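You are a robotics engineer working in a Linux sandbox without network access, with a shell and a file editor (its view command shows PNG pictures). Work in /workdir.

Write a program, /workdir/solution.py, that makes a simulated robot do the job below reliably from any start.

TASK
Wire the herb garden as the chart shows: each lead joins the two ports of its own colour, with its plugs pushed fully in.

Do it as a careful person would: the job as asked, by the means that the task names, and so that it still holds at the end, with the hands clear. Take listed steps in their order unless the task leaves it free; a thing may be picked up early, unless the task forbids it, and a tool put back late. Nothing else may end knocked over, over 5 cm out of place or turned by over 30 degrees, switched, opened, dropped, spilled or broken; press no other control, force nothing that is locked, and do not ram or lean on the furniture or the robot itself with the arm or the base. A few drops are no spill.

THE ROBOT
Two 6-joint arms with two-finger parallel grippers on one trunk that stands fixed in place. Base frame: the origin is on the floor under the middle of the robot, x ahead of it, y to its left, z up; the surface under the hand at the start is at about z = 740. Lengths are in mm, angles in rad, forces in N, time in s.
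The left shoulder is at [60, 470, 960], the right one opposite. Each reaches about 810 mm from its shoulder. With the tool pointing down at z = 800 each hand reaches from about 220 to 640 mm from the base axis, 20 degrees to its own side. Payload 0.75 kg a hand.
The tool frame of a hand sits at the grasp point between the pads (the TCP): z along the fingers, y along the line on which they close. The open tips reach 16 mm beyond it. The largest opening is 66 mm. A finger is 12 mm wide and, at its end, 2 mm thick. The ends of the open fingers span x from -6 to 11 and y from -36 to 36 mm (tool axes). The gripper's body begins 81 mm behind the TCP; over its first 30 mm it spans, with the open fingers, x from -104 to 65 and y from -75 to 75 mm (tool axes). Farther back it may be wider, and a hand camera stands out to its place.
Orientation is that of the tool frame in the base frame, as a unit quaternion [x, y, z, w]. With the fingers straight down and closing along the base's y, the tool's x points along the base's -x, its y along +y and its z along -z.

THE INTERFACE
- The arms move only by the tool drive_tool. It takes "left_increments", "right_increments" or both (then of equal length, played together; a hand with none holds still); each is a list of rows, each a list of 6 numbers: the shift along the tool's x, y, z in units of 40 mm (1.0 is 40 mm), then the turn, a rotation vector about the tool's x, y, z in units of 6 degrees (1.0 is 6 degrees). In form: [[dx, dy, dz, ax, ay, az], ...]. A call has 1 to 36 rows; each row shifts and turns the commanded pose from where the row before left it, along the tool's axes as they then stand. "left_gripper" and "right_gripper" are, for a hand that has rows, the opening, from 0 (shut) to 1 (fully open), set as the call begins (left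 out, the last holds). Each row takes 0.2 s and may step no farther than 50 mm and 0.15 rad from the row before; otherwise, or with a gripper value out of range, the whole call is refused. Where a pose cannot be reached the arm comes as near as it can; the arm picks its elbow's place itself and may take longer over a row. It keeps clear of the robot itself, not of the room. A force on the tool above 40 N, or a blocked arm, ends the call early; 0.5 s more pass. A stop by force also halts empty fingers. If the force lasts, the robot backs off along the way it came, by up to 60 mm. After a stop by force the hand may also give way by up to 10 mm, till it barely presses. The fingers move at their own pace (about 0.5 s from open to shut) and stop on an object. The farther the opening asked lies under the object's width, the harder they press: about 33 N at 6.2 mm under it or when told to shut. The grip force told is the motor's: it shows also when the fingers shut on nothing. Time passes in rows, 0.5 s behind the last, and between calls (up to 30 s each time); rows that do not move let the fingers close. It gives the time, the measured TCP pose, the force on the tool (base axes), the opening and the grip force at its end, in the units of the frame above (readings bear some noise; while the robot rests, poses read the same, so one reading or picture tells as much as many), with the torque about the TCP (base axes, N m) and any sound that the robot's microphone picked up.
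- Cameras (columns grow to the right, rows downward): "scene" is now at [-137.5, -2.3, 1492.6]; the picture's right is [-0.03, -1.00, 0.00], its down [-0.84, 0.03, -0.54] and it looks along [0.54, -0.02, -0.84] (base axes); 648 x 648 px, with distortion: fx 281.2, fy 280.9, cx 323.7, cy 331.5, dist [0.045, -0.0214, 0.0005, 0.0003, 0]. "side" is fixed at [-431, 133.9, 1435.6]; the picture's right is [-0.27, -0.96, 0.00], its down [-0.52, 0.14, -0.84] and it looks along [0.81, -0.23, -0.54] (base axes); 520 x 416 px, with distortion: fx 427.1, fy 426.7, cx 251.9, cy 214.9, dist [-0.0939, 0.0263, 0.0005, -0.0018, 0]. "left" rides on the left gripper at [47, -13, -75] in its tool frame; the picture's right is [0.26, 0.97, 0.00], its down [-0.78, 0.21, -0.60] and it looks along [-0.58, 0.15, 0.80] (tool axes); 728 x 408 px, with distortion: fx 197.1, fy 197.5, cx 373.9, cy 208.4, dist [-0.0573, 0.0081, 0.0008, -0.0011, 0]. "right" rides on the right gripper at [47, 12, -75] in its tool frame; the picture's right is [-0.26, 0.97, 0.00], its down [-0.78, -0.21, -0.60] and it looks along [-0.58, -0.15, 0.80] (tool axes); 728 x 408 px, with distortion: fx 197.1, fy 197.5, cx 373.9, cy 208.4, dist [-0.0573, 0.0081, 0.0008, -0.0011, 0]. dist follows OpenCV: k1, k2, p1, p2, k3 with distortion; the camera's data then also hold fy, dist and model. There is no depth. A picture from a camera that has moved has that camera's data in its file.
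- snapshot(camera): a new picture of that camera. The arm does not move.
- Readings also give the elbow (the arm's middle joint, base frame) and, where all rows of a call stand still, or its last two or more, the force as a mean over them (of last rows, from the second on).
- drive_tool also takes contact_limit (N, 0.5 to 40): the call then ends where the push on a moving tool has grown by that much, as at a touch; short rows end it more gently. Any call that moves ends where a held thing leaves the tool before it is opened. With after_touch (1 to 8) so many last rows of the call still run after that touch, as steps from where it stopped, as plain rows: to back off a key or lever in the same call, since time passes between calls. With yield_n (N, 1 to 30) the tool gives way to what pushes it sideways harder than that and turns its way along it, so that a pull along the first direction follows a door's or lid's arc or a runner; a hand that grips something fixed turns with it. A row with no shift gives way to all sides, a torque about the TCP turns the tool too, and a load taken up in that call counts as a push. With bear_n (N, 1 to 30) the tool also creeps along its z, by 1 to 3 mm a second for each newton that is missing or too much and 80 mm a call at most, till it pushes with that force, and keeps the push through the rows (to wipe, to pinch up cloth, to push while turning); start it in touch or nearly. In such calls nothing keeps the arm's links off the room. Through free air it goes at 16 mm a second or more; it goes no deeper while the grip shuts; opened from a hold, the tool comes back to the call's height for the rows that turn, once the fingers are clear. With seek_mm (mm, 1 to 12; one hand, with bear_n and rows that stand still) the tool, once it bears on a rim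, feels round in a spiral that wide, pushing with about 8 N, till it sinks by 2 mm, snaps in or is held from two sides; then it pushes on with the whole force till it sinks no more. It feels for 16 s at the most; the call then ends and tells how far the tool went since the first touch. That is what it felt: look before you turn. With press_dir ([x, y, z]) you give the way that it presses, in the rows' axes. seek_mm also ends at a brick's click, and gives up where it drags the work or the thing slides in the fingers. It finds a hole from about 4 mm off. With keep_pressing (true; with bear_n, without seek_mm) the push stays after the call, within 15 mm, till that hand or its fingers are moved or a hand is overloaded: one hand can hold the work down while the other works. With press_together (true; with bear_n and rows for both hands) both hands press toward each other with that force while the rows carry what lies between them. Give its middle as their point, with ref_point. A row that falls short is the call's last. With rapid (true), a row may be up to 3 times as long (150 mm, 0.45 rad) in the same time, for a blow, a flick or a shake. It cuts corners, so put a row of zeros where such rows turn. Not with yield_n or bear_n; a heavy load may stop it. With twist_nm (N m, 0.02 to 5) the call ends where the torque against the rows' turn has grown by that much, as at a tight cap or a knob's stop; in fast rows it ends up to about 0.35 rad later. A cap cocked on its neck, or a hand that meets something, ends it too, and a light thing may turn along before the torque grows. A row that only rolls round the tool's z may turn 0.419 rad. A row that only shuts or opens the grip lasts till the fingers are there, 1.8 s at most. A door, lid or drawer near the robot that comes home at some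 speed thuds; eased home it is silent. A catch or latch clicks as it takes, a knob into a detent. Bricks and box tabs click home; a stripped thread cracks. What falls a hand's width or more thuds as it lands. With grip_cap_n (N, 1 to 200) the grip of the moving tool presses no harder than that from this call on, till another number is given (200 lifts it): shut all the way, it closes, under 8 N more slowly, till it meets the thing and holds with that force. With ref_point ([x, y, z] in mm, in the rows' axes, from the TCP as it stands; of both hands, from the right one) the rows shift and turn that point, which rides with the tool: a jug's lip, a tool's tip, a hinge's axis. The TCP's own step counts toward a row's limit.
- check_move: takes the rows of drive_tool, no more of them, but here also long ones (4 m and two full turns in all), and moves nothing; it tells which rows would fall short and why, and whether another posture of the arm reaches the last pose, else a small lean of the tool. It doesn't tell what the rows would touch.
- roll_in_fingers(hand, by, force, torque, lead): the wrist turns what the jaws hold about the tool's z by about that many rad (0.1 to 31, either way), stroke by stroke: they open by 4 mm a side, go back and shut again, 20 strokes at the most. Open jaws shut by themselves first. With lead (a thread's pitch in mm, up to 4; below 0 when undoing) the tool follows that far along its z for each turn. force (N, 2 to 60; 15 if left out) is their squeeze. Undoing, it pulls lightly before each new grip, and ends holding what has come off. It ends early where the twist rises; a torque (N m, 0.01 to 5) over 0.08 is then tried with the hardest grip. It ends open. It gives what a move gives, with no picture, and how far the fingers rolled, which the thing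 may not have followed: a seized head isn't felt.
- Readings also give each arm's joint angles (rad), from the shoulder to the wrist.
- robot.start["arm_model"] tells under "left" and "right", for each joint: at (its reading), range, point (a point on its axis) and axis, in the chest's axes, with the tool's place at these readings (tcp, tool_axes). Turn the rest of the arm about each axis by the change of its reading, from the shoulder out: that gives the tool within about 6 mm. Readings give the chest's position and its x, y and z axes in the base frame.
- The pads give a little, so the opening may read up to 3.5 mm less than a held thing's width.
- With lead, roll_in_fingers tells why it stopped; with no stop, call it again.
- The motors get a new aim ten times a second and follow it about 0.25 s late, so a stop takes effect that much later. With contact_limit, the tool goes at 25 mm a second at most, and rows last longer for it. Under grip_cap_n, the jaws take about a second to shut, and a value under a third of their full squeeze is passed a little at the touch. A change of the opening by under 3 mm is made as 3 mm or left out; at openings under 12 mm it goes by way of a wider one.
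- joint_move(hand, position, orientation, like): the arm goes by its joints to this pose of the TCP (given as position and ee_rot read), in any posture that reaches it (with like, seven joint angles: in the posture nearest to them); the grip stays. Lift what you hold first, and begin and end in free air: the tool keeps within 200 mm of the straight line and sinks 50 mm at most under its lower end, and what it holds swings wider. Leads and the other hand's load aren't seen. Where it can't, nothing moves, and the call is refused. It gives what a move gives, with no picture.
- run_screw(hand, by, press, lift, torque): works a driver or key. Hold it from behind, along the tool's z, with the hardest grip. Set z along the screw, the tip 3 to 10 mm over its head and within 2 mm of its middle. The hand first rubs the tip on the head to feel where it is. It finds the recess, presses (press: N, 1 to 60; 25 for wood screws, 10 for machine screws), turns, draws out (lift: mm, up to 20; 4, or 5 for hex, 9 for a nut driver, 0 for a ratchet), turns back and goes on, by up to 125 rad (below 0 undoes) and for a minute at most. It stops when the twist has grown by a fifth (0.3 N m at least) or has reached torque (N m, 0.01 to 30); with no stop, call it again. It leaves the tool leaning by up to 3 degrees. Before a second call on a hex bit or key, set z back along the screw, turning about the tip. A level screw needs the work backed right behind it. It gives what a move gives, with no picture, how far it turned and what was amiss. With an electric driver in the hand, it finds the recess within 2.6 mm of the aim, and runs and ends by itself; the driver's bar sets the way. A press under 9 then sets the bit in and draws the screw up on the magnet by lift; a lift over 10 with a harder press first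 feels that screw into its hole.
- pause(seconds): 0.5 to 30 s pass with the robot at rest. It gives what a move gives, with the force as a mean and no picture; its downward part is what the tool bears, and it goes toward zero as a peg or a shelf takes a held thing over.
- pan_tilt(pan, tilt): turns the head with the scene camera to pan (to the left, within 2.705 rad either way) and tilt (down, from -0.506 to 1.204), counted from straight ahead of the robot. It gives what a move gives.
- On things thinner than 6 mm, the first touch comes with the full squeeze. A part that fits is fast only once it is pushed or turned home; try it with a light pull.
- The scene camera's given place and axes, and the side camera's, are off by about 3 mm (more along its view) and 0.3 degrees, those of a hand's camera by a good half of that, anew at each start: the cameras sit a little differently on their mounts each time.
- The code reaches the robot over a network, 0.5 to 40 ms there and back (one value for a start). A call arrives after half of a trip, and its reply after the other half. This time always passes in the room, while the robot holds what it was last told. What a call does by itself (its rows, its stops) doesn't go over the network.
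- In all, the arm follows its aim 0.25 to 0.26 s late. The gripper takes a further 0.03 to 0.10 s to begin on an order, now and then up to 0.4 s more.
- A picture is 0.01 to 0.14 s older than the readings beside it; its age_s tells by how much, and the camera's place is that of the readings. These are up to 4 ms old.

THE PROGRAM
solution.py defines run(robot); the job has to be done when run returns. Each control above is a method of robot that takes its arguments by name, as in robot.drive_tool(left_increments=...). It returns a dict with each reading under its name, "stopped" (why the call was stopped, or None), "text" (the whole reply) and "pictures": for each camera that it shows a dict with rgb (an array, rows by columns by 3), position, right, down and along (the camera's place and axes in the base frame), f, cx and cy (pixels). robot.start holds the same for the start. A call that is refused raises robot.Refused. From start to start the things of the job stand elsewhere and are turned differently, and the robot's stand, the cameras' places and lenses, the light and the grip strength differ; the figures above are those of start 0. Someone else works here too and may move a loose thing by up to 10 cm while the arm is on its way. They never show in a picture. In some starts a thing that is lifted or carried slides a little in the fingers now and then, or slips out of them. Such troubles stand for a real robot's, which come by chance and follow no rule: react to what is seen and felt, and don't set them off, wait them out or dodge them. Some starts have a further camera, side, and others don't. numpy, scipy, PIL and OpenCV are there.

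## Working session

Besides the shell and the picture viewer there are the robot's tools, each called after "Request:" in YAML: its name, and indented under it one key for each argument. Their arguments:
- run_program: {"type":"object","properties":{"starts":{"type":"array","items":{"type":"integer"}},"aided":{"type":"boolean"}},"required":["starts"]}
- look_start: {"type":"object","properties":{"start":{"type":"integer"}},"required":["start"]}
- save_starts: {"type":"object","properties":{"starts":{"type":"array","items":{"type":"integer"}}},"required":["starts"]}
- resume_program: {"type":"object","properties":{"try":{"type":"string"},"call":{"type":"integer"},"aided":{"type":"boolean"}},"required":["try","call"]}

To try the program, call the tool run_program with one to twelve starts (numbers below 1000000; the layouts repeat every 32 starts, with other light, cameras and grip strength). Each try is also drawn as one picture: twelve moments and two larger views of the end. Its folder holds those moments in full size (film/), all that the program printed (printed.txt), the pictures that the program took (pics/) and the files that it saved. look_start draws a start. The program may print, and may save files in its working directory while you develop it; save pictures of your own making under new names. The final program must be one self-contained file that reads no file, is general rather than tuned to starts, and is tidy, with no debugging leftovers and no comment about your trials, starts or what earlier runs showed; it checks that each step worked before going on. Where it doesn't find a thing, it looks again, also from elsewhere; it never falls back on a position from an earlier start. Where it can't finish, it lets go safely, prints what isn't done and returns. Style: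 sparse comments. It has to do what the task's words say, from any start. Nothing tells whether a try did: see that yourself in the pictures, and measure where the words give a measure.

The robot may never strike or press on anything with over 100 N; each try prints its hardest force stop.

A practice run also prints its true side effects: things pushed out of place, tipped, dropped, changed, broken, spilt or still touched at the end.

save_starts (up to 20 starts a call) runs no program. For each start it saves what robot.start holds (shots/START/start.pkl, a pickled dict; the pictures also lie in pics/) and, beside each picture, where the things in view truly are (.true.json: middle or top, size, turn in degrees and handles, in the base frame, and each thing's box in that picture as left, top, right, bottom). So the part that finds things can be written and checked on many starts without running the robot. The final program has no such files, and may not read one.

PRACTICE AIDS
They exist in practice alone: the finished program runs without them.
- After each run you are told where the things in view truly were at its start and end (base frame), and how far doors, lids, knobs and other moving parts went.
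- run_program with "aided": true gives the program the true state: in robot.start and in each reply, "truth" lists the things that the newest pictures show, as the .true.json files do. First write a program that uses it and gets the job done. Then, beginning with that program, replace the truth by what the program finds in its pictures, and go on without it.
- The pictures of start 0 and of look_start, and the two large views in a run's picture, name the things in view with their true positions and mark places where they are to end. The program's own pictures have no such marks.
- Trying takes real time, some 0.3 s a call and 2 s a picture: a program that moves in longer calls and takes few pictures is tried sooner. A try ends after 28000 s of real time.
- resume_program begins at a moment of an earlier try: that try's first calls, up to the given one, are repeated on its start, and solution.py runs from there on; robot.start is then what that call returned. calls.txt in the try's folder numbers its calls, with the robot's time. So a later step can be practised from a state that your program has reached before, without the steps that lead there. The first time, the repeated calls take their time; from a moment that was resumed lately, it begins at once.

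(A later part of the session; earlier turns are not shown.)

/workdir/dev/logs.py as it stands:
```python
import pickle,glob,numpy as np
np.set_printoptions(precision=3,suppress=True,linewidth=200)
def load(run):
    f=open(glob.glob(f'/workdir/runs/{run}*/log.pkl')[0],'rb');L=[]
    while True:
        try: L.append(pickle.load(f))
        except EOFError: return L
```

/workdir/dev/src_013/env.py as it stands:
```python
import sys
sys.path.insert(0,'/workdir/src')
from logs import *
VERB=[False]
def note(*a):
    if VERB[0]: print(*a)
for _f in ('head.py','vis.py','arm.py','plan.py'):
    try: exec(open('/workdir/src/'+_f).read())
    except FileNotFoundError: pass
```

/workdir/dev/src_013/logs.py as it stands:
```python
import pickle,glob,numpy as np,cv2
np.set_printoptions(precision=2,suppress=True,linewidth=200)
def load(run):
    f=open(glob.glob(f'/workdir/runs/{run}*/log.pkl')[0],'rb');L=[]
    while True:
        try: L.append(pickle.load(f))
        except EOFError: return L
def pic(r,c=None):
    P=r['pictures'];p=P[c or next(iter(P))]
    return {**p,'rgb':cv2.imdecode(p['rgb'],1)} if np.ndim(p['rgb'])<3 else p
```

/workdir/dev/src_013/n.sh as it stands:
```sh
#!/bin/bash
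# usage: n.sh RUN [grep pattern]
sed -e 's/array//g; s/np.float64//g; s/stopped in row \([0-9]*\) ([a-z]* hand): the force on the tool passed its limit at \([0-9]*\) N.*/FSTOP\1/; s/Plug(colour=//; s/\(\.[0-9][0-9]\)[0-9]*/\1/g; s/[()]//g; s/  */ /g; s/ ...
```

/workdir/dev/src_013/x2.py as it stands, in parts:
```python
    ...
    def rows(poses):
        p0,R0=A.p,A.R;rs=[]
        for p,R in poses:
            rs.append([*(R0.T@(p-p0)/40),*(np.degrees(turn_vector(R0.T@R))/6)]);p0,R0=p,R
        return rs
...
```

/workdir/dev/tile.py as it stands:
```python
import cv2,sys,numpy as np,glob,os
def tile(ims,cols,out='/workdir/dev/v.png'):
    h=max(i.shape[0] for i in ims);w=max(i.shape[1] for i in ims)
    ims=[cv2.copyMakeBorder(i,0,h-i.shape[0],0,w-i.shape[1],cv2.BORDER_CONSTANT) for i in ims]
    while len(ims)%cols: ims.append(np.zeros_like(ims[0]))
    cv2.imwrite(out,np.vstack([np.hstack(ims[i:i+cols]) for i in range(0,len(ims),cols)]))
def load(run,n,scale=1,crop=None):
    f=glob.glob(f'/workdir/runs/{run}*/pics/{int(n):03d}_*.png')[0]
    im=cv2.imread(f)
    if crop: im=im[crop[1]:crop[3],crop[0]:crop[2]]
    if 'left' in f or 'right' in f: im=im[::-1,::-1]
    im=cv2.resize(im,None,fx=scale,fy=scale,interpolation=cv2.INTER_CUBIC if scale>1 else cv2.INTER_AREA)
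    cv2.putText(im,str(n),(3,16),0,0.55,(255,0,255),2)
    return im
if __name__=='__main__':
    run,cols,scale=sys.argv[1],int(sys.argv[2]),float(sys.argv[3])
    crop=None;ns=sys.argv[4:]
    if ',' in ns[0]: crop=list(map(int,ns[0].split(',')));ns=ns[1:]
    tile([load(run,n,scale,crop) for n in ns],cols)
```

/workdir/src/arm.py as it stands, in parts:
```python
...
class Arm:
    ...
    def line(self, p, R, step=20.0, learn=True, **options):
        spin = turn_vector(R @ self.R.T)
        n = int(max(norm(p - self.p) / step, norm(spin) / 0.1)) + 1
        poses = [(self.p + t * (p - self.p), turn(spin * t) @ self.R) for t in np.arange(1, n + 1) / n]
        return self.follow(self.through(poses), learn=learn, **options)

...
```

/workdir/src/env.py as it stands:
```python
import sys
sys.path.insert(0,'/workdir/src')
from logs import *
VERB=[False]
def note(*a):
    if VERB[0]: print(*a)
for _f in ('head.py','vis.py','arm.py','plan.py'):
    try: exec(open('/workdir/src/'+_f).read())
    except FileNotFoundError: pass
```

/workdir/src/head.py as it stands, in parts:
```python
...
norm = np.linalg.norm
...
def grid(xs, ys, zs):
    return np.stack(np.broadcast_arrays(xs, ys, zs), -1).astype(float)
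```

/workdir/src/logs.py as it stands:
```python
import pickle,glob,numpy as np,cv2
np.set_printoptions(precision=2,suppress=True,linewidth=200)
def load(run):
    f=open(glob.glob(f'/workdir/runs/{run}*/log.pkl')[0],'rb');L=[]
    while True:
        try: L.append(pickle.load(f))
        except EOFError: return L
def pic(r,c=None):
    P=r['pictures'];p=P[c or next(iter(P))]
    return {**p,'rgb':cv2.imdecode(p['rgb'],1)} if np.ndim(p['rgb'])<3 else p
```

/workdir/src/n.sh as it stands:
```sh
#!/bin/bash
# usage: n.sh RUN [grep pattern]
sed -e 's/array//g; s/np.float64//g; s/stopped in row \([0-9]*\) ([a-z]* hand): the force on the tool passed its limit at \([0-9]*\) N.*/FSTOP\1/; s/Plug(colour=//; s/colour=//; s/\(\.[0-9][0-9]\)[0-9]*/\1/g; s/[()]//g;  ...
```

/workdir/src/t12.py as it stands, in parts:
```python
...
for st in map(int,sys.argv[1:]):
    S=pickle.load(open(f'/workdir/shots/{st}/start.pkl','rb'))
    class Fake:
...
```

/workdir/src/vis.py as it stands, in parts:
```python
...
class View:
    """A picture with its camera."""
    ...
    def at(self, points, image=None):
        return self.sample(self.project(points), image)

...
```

```bash
cd /workdir; for s in 8 10; do echo == $s; W=120 src/n.sh 021_start$s 'PLUG|MOVE|FAIL|RESULT|VISIT|SEARCH|TROUBLE|CUT' | uniq -c | cut -c6- | head -60; done
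```

```text
== 8
 1 PLUG 'yellow' [404. 92.5 747. ] 90 left [25. -8. 0.] [501. 166. 782.] 4.87 t 7.60
 1  RESULT yellow 1.92 True [501, 165, 782, 90, 90] t 79.50
 1 PLUG 'blue' [456.5 60.5 747. ] 76 right [30. -15. 18.] [501. -48. 782.] 5.76 t 86.60
 1  RESULT blue 0.57 True [501, -50, 782, 90, 90] t 164.90
 1 PLUG 'yellow' [374. -158.5 747. ] 289 left [37. 0. -18.] [501. 34. 782.] 2.04 t 173.00
 1  CUT left stopped in row 1 left hand: the held thing left the tool; the commanded pose is now the measured one []
 1  FAIL yellow no entry
 1 VISIT yellow [501. 34. 782.] False
 1  RESULT yellow 12.69 False [488, 34, 782, 108, 91] t 246.50
 1  RESULT yellow 0.87 True [501, 34, 782, 90, 90] t 273.20
 1 PLUG 'red' [444. 374. 747.] 90 left [30. -15. 6.] [501. 302. 782.] 5.76 t 282.20
 1  RESULT red 0.61 True [501, 300, 782, 91, 90] t 354.00
 1 PLUG 'orange' [297.5 -255. 747. ] 265 right [30. 0. -12.] [501. -424. 782.] 0.00 t 361.10
 1  RESULT orange 1.31 True [501, -430, 782, 98, 91] t 429.80
 1 MOVE 'red' [440. -190.5 747. ] 279 right [15. 10. 0.] t 436.80
 1 PLUG 'green' [362.5 -188.5 747. ] 270 right [30. 0. 0.] [501. -236. 782.] 0.00 t 479.10
 1  RESULT green 1.74 True [501, -240, 782, 85, 91] t 544.40
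 1 MOVE 'red' [406.5 -173. 747. ] 150 right [15. 0. 0.] t 551.70
 1  FAIL red turned
 1 PLUG 'green' [363.5 67.5 747. ] 91 right [30. 0. 0.] [501. -132. 782.] 0.00 t 567.00
 1  CUT right FSTOP14
 1  FAIL green snagged
 1 VISIT red [501. 302. 782.] True
 1  RESULT red 2.45 True [501, 300, 782, 89, 90] t 626.70
 1 VISIT orange [501. -424. 782.] True
 1  RESULT orange -0.02 True [501, -430, 782, 97, 91] t 641.10
 1 VISIT yellow [501. 166. 782.] True
 1  RESULT yellow 2.67 True [501, 165, 782, 90, 90] t 654.80
 1 VISIT green [501. -236. 782.] True
 1  RESULT green -0.59 True [501, -240, 782, 87, 90] t 669.70
 1 VISIT yellow [501. 34. 782.] True
 1  RESULT yellow 0.66 True [501, 34, 782, 89, 90] t 685.50
 1 VISIT blue [501. -48. 782.] True
 1  RESULT blue 0.31 True [501, -50, 782, 90, 90] t 702.20
 1 MOVE 'red' [413. -155. 747.] 320 right [0. 0. 180.] t 710.60
 1 PLUG 'green' [396. 58. 747.] 64 right [30. 0. 0.] [501. -132. 782.] 0.00 t 751.20
 1  CUT right FSTOP12
 1  FAIL green snagged
 1  CUT right FSTOP6
 1 VISIT red [501. 302. 782.] True
 1  RESULT red 1.29 True [501, 300, 782, 90, 90] t 800.90
 1 VISIT orange [501. -424. 782.] True
 1  RESULT orange 0.32 True [501, -430, 782, 96, 90] t 815.60
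== 10
 1 MOVE 'yellow' [355.5 -65. 747. ] 99 right [15. 0. 0.] t 7.90
 1 PLUG 'yellow' [317.5 56. 747. ] 70 left [30. 0. -6.] [461. 62. 782.] 0.00 t 52.30
 1  RESULT yellow 2.20 True [451, 65, 782, 91, 90] t 117.20
 1 PLUG 'orange' [412.5 -425.5 747. ] 285 right [30. 8. 12.] [461. -538. 782.] 4.61 t 125.00
 1  RESULT orange 2.11 True [451, -530, 782, 96, 89] t 200.10
 1 PLUG 'blue' [404. -55.5 747. ] 75 right [25. -8. 0.] [461. -152. 782.] 5.04 t 207.00
 1  RESULT blue 0.56 True [451, -150, 782, 87, 90] t 279.70
 1 PLUG 'yellow' [392. -266. 747.] 300 right [30. 0. 0.] [461. -68. 782.] 0.00 t 287.20
 1  RESULT yellow 0.84 True [451, -66, 782, 89, 90] t 349.70
 1 PLUG 'red' [409.5 285. 747. ] 90 left [30. -15. 0.] [461. 200. 782.] 7.11 t 357.00
 1  RESULT red 0.63 True [451, 200, 782, 90, 90] t 433.50
 1 MOVE 'red' [428. -285.5 747. ] 274 right [-15. 34. 0.] t 441.00
 1 PLUG 'green' [324. -353.5 747. ] 279 right [30. 0. -6.] [461. -344. 782.] 0.00 t 485.10
 1  RESULT green 0.40 True [451, -340, 782, 91, 90] t 554.70
 1 PLUG 'green' [330. -34. 747.] 79 right [30. 0. 0.] [461. -236. 782.] 0.43 t 562.10
 1  CUT right FSTOP19
 1  FAIL green snagged
 1 VISIT red [461. 200. 782.] True
 1  RESULT red 2.24 True [451, 200, 782, 89, 90] t 622.30
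 1 VISIT orange [461. -538. 782.] True
 1  RESULT orange 0.11 True [451, -530, 782, 88, 90] t 636.90
 1 VISIT yellow [461. 62. 782.] True
 1  RESULT yellow 2.07 True [451, 65, 782, 91, 90] t 651.20
 1 VISIT yellow [461. -68. 782.] True
 1  RESULT yellow 2.01 True [451, -66, 782, 90, 90] t 666.10
 1 VISIT green [461. -344. 782.] True
 1  RESULT green 2.14 True [451, -340, 782, 91, 90] t 681.30
 1 VISIT blue [461. -152. 782.] True
 1  RESULT blue 0.57 True [451, -150, 782, 89, 90] t 695.30
 1 PLUG 'green' [296.5 -61. 747. ] 268 right [30. 0. 0.] [461. -236. 782.] 0.87 t 702.70
 1  FAIL green turned
 1 PLUG 'green' [296.5 -61. 747. ] 93 right [30. 0. 0.] [461. -236. 782.] 0.00 t 719.30
 1  FAIL green tangled
 1 PLUG 'green' [276. -64. 747.] 100 right [30. 0. 0.] [461. -236. 782.] 0.00 t 754.00
 1  RESULT green 0.58 True [451, -234, 782, 89, 90] t 816.50
 1 PLUG 'blue' [336.5 -605. 747. ] 90 right [30. 0. -18.] [461. -436. 782.] 0.00 t 824.20
 1  FAIL blue turned
 1 PLUG 'blue' [336.5 -602. 747. ] -103 right [30. 0. -18.] [461. -436. 782.] 0.00 t 852.80
 1  RESULT blue 0.54 True [451, -430, 782, 91, 90] t 910.10
 1 PLUG 'orange' [343. -40. 747.] 75 right [30. 0. 0.] [461. -196. 782.] 0.87 t 917.40
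 1  CUT right FSTOP22
 1  FAIL orange snagged
 1  CUT right FSTOP20
 1 VISIT red [461. 200. 782.] True
 1  RESULT red 1.02 True [451, 200, 782, 89, 90] t 989.10
 1 VISIT orange [461. -538. 782.] True
 1  RESULT orange 1.28 True [451, -530, 782, 88, 90] t 1003.50
 1 VISIT yellow [461. 62. 782.] True
 1  RESULT yellow 2.86 True [451, 65, 782, 91, 90] t 1017.50
 1 VISIT green [461. -236. 782.] True
 1  RESULT green 0.62 True [451, -234, 782, 89, 90] t 1032.30
 1 VISIT blue [461. -436. 782.] True
 1  RESULT blue 1.06 True [451, -430, 782, 91, 90] t 1047.10
 1 VISIT yellow [461. -68. 782.] True
 1  RESULT yellow 1.97 True [451, -66, 782, 90, 90] t 1061.20
 1 VISIT green [461. -344. 782.] True
 1  RESULT green 1.67 True [451, -340, 782, 91, 90] t 1076.20
 1 VISIT blue [461. -152. 782.] True
 1  RESULT blue 0.70 True [451, -150, 782, 89, 90] t 1090.50
 1 PLUG 'orange' [326.5 -86.5 747. ] 58 right [25. 0. 0.] [461. -196. 782.] 4.54 t 1098.00
```

```bash
cd /workdir/src; n=$(./n.sh 021_start8 'pic.*scene' | awk '{print $2}' | tr '\n' ' '); echo $n; cat v.py; W=140 ./n.sh 021_start8 | grep -A42 "t 567.00" | grep -v "skew\|lying\|ring"
```

```text
6 7 61 119 165 190 248 301 335 387 395 438 447 456 465 474 483 492 527 566 575
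# usage: v.py RUN cols scale [x0,y0,x1,y1] callnums...
import sys;sys.path.append('/workdir/dev')
from logs import *
from tile import tile
run,cols,scale=sys.argv[1],int(sys.argv[2]),float(sys.argv[3]);ns=sys.argv[4:];crop=None
if ',' in ns[0]: crop=list(map(int,ns[0].split(',')));ns=ns[1:]
L=load(run);ims=[]
for n in ns:
    name,k,r=L[int(n)];im=np.ascontiguousarray(pic(r)['rgb'][...,::-1])
    if k.get('camera') in('left','right'): im=im[::-1,::-1]
    if crop: im=im[crop[1]:crop[3],crop[0]:crop[2]]
    im=cv2.resize(np.ascontiguousarray(im),None,fx=scale,fy=scale,interpolation=cv2.INTER_CUBIC if scale>1 else cv2.INTER_AREA)
    cv2.putText(im,str(n),(3,16),0,0.55,(255,0,255),2);ims.append(im)
tile(ims,cols)
PLUG 'green' [363.5 67.5 747. ] 91 right [30. 0. 0.] [501. -132. 782.] 0.00 t 567.00
 track [-0.2 0.9 -0. ] [0.7 1.1 -3.7 0.4 2.2 1.5] [-8.6 -10.6 4. ]
 pic 398 right
 track [0.3 1.2 -0.1] [0.8 1.1 -1.5 0.4 1.3 1.5] [-9.7 -10.3 4.2]
 pic 400 right
 mouth [511.5 -136.9 778.3] [10.5 -4.9 -3.7]
 track [0.2 0.2 -0.3] [0.8 1.1 -1.5 0.4 1.3 0.7] [7.6 12.4 -6.2]
 track [0.2 -0.5 0.4] [0.8 1.1 -1.5 0.4 1.3 0.7] [-9. -14.2 2.7]
 pic 404 right
 track [0.3 -0. 0.9] [0.8 1.1 -1.4 0.5 1.8 0.7] [-8.7 -15.3 4. ]
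 pic 406 right
 track [-1. 1.1 0.4] [0.8 1.1 -2.1 0.5 2.1 0.7] [-11. -15.8 4.7]
 pic 408 right
 fingers blocked 100.70 at 0 9.50 12.50 covered 0.00 dip -0.08
 track [-0.9 0.5 0.1] [0.8 1.1 -0.4 0.5 1.6 0.7] [-12. -16. 4.7]
 down 0.00 2.76 [0.7 2. 7.1]
 down 3.00 5.56 [0.8 1. 8.2]
 touch [-5.2 -0.8 -7.1] [-1.6 -3.4 -3.5]
 shut 12.40 [4.1 -0.7 26. ]
 track [-0.2 -0.7 -0.1] [0.8 1. -0.4 0.5 1.6 0.7] [-0.7 -0.4 -9. ]
 pic 416 right
 across 0.00
 track [-0.3 -1.4 -1.3] [0.8 1.5 -0.4 0.5 1.6 0.7] [-1.5 -0.8 -8.3]
 pic 418 right
 held fit 1.04 [7.4, -0.3, 19.8], [-0.9, 0. , 0.5], 0.43
 held [7.3, -0.3, 19.5], 29.5 12.40 [366, 76, 812, 175, 90] [4.1 -0.7 26. ] 30.00
 CUT right FSTOP14
 FAIL green snagged
 spot 10.44, 'green', centre=[399., 70., 747.], yaw=1.17, dip=0.0, port=None, partner=None
 track [3. 1. 0.4] [0.8 1.5 -0.4 0.5 1.6 1.6] [17. 21.2 -7.8]
 track [-0.6 -0.1 -0.2] [0.3 1.5 -1.2 0.5 1.9 1.6] [-11.1 -16. 4.6]
 down 0.00 0.48 [-10.7 -15.3 5.5]
 down 3.00 -0.12 [2. 4. 3.7]
```

```bash
cd /workdir/src; python3 v.py 021_start8 2 2.2 170,270,510,420 7 61 119 190 248 301 335 387 438 575
```

```text
(no output)
```

View /workdir/dev/v.png

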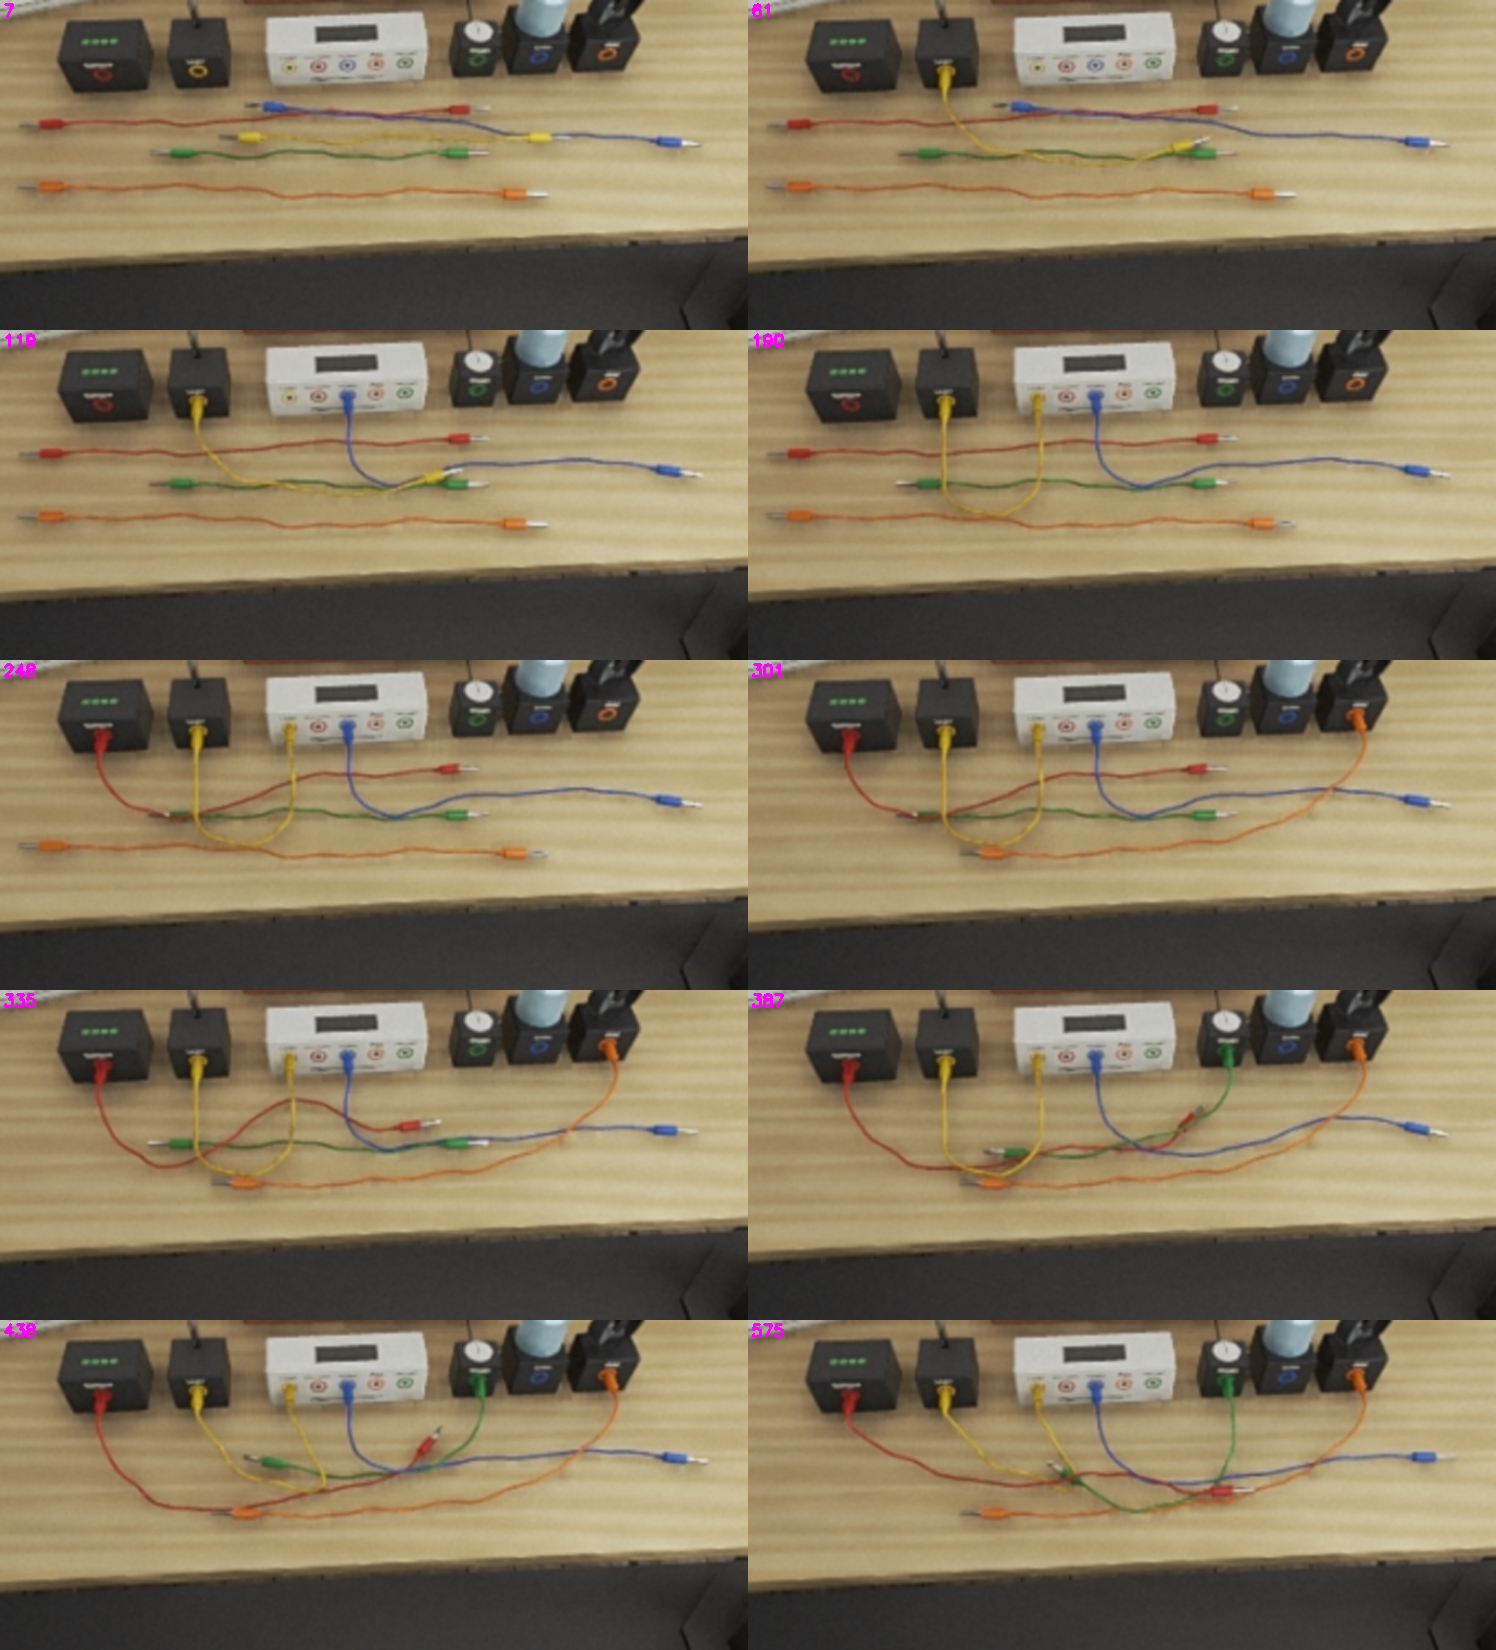

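```bash
cd /workdir/src; cat > f1.py <<'E'
from env import *
np.set_printoptions(precision=0,suppress=True)
for run in sys.argv[1:]:
    L=load(run);last={}
    for i,(n,k,r) in enumerate(L):
        if n=='drive_tool' and r.get('stopped') and 'force' in r['stopped']:
            h='left' if 'left_increments' in k else 'right'
            p=np.array(r[h+'_position']);rows=np.array(k[h+'_increments'])
            if norm(rows[:,:3]*40,axis=1).sum()>60: print(run,i,h,'from',last[h],'stop',p,np.array(r[h+'_force']),r['stopped'][:18],len(rows),'open',r[h+'_opening'],[l for l in r['text'].split('\n') if 'back' in l])
        for h in('left','right'):
            if h+'_position' in r: last[h]=np.array(r[h+'_position'])
E
python3 f1.py 021_start{8,9,10,12,13,14} | cut -c1-220;  for s in 9 13 14; do echo == $s; W=120 ./n.sh 021_start$s 'PLUG|MOVE|FAIL|SEARCH|TROUBLE|CUT' | uniq -c | cut -c6- | head -60; done
```

```text
021_start8 419 right from [364.  64. 827.] stop [380. -22. 837.] [-2. -4. -4.] stopped in row 14  26 open 12.4 []
021_start8 546 right from [376.  55. 828.] stop [380. -18. 838.] [-4. -5. -3.] stopped in row 12  23 open 12.6 []
021_start9 216 left from [538. 350. 793.] stop [538. 350. 793.] [ 1. -3.  5.] stopped in row 9 ( 9 open 12.6 []
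021_start9 391 right from [533. -31. 795.] stop [533. -30. 795.] [3. 6. 4.] stopped in row 9 ( 9 open 12.6 []
021_start9 517 right from [399. 114. 825.] stop [424.  29. 836.] [-2. -3.  0.] stopped in row 18  32 open 12.6 []
021_start9 780 left from [416. -38. 833.] stop [425. -29. 836.] [ 4. -4. -3.] stopped in row 6 ( 32 open 12.2 []
021_start10 434 right from [324. -36. 829.] stop [ 338. -132.  839.] [ 3.  4. -3.] stopped in row 19  30 open 12.5 []
021_start10 671 right from [335. -46. 828.] stop [ 342. -131.  838.] [ 4.  5. -3.] stopped in row 22  30 open 12.5 []
021_start10 674 right from [ 338. -126.  841.] stop [ 318. -107.  843.] [ 7.  9. -5.] stopped in row 20  29 open 12.3 []
021_start10 784 right from [318. -91. 827.] stop [ 337. -130.  838.] [ 4.  6. -5.] stopped in row 11  18 open 12.5 []
021_start12 256 right from [543. -58. 796.] stop [544. -58. 796.] [-6. -6.  2.] stopped in row 9 ( 9 open 12.9 []
021_start13 88 right from [ 493. -131.  795.] stop [ 493. -131.  795.] [2. 6. 5.] stopped in row 4 ( 9 open 12.6 []
021_start13 92 right from [ 493. -131.  795.] stop [ 493. -131.  795.] [-3. -3.  3.] stopped in row 1 ( 9 open 12.6 []
021_start13 95 right from [ 493. -131.  795.] stop [ 493. -131.  795.] [3. 7. 4.] stopped in row 8 ( 9 open 12.6 []
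021_start13 227 left from [489.  33. 799.] stop [488.  32. 799.] [ 2. -6.  4.] stopped in row 9 ( 9 open 12.6 []
021_start13 618 right from [348.  64. 828.] stop [378. -18. 838.] [ 1. -2. -4.] stopped in row 17  26 open 12.6 []
021_start13 828 right from [495.  -9. 791.] stop [495.  -8. 791.] [7. 9. 4.] stopped in row 8 ( 9 open 12.7 []
021_start14 292 right from [ 387. -161.  829.] stop [402. -54. 809.] [12. 13. -4.] stopped in row 12  17 open 12.6 []
021_start14 590 right from [449.  -7. 804.] stop [446.  -9. 810.] [ -8. -10.   4.] stopped in row 3 ( 6 open 0.0 []
== 9
 1 PLUG 'yellow' [441. 155.5 747. ] 94 left [30. 0. 0.] [558. 220. 782.] 0.89 t 7.80
 1  CUT left None ['left hand out of reach, approached as far as the arm can: row 4 row 4: joint 2 at its end 1 is at the s
 1 PLUG 'yellow' [357. -100.5 747. ] 265 left [37. 0. -12.] [558. 88. 782.] 0.00 t 82.80
 1 PLUG 'blue' [465. -359.5 747. ] 119 right [37. -15. 24.] [558. 6. 782.] 10.00 t 169.00
 1  FAIL blue turned
 1 MOVE 'green' [325. -102. 747.] 235 right [0. -10. 0.] t 200.90
 1 PLUG 'blue' [465. -359.5 747. ] 119 right [37. -15. 24.] [558. 6. 782.] 10.00 t 241.60
 1  FAIL blue turned
 1 PLUG 'red' [411. 355.5 747. ] 99 left [30. 0. 6.] [558. 356. 782.] 0.00 t 258.80
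 1  CUT left FSTOP9
 1 PLUG 'blue' [465. -359.5 747. ] 119 right [30. -8. 0.] [558. -276. 782.] 4.55 t 333.40
 1  FAIL blue turned
 1 PLUG 'blue' [465. -359. 747.] -82 right [30. 0. 0.] [558. -276. 782.] 0.00 t 362.20
 1 PLUG 'orange' [390.5 -359.5 747. ] 279 right [30. 0. -12.] [558. -378. 782.] 0.00 t 432.20
 1 PLUG 'orange' [351.5 150. 747. ] 90 right [37. 0. 18.] [558. -40. 782.] 0.56 t 501.90
 1  CUT right FSTOP9
 1  CUT right FSTOP1
 1 MOVE 'red' [485. -155.5 747. ] 285 right [30. 0. 0.] t 596.50
 1 PLUG 'green' [403. -120. 747.] 280 right [30. 0. 0.] [558. -186. 782.] 0.00 t 636.60
 1 PLUG 'green' [420.5 120.5 747. ] 448 right [37. -8. 12.] [558. -82. 782.] 3.39 t 708.90
 1  CUT right FSTOP18
 1  FAIL green snagged
 1 PLUG 'green' [389. 85. 747.] 94 right [37. 0. 12.] [558. -82. 782.] 0.00 t 864.90
 1 PLUG 'blue' [377. 38.5 747. ] 100 right [37. 0. 24.] [558. 6. 782.] 4.57 t 954.30
 1 PLUG 'red' [443. -120. 747.] 280 left [37. 15. -18.] [558. 44. 782.] 6.45 t 1028.20
 1  FAIL red tangled
 1 MOVE 'red' [419. -76. 747.] 124 right [15. 0. 0.] t 1081.70
 1  FAIL red turned
 1 PLUG 'red' [420. -78.5 747. ] -71 left [37. 0. -18.] [558. 44. 782.] 0.00 t 1094.10
 1  CUT left FSTOP6
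 1  FAIL red snagged
== 13
 1 MOVE 'green' [471. -137.5 747. ] 274 right [-15. 26. 0.] t 8.70
 1  CUT right None ["right hand out of reach, approached as far as the arm can: row 1 row 1: the arm can't take that pose f
 1 PLUG 'green' [439. -0.5 747. ] 79 right [30. 0. 0.] [506. -128. 782.] 1.42 t 58.70
 1  CUT right FSTOP4
 1  CUT right FSTOP1
 1  CUT right FSTOP8
 1 PLUG 'yellow' [385. 104. 747.] 90 left [30. 0. 0.] [506. 172. 782.] 0.90 t 177.70
 1 PLUG 'yellow' [354.5 -154.5 747. ] 274 left [37. 0. -18.] [506. 42. 782.] 1.99 t 250.40
 1  CUT left FSTOP9
 1 PLUG 'red' [401. 337.5 747. ] 90 left [30. 0. 6.] [506. 308. 782.] 0.00 t 345.90
 1 PLUG 'orange' [359. -387.5 747. ] 270 right [30. 0. -12.] [506. -424. 782.] 0.00 t 419.90
 1 PLUG 'blue' [325.5 -449. 747. ] 270 right [30. 0. -6.] [506. -322. 782.] 0.00 t 495.80
 1 MOVE 'red' [436.5 -203.5 747. ] 280 right [30. 0. 0.] t 572.10
 1 PLUG 'green' [392.5 -329. 747. ] 280 right [30. 0. 0.] [506. -234. 782.] 0.00 t 615.10
 1  FAIL green moved
 1 PLUG 'green' [391. -330.5 747. ] 280 right [30. 0. 0.] [506. -234. 782.] 0.00 t 641.90
 1 PLUG 'blue' [311. 117. 747.] 85 right [30. 0. 18.] [506. -42. 782.] 0.00 t 785.80
 1 PLUG 'orange' [349. 117. 747.] 79 right [30. 0. 6.] [506. -84. 782.] 0.00 t 868.20
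 1  CUT right FSTOP17
 1  FAIL orange snagged
 1 PLUG 'orange' [377.5 100.5 747. ] 84 right [30. 0. 6.] [506. -84. 782.] 0.00 t 1045.50
 1 PLUG 'red' [402. -151.5 747. ] 0 right [30. 0. 18.] [506. -2. 782.] 2.09 t 1134.30
 1  CUT right FSTOP8
== 14
 1 MOVE 'green' [467. -91.5 747. ] 270 right [0. 18. 0.] t 8.60
 1 PLUG 'green' [330.5 -208.5 747. ] 274 right [30. 0. 0.] [510. -238. 782.] 0.00 t 59.80
 1 PLUG 'green' [411. 71.5 747. ] 70 right [30. 0. 0.] [510. -130. 782.] 0.00 t 142.80
 1 MOVE 'yellow' [371. -46.5 747. ] 109 right [15. 0. 0.] t 241.20
 1 PLUG 'yellow' [406.5 55.5 747. ] 54 left [30. 0. 0.] [510. 170. 782.] 0.97 t 279.80
 1 MOVE 'yellow' [393. -168. 747.] 270 right [15. 0. 0.] t 352.80
 1  CUT right FSTOP12
 1 PLUG 'yellow' [421. -76.5 747. ] 340 left [30. 0. -18.] [510. 40. 782.] 0.12 t 397.50
 1  CUT left FSTOP5
 1 PLUG 'orange' [371. -153.5 747. ] 265 right [30. 0. -12.] [510. -426. 782.] 0.00 t 481.00
 1 PLUG 'red' [365. 295.5 747. ] 90 left [30. 0. 6.] [510. 306. 782.] 0.00 t 573.80
 1 PLUG 'blue' [321. 61.5 747. ] 90 right [30. 0. 18.] [510. -46. 782.] 0.00 t 640.10
 1 PLUG 'red' [353. -206. 747.] 244 right [37. 0. 18.] [510. -2. 782.] 0.00 t 724.30
 1  CUT right FSTOP4
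 1  CUT right FSTOP3
 1  FAIL red no entry
 1 PLUG 'blue' [389. -476. 747.] 275 right [30. 0. -6.] [510. -326. 782.] 0.00 t 831.20
 1  FAIL blue unseen
 1 MOVE 'blue' [389. -476.5 747. ] 275 right [15. 0. 0.] t 855.50
 1 PLUG 'blue' [359.5 -460. 747. ] 274 right [30. 0. -6.] [510. -326. 782.] 0.00 t 893.50
 1 PLUG 'orange' [329. 104. 747.] 109 right [30. 0. 6.] [510. -88. 782.] 0.00 t 958.20
```

```bash
cd /workdir/src; python3 - <<'E'
from env import *
sys.path.append('/workdir/dev');from tile import tile
ims=[]
for st in (0,7,10,9,3,14):
    S=pickle.load(open(f'/workdir/shots/{st}/start.pkl','rb'))
    v=View(S['pictures']['scene'])
    im=np.ascontiguousarray(v.at(grid(np.arange(800,100,-2.5)[:,None],np.arange(1000,-1100,-2.8),740.)).astype(np.uint8)[...,::-1])
    for y in range(-1000,1001,200):
        cv2.putText(im,str(y),(int((1000-y)/2.8)-12,275),0,0.35,(255,255,255),1);cv2.line(im,(int((1000-y)/2.8),250),(int((1000-y)/2.8),262),(255,255,255))
    cv2.putText(im,str(st),(3,16),0,0.55,(255,0,255),2);ims.append(im)
tile(ims,2)
E
```

```text
(no output)
```

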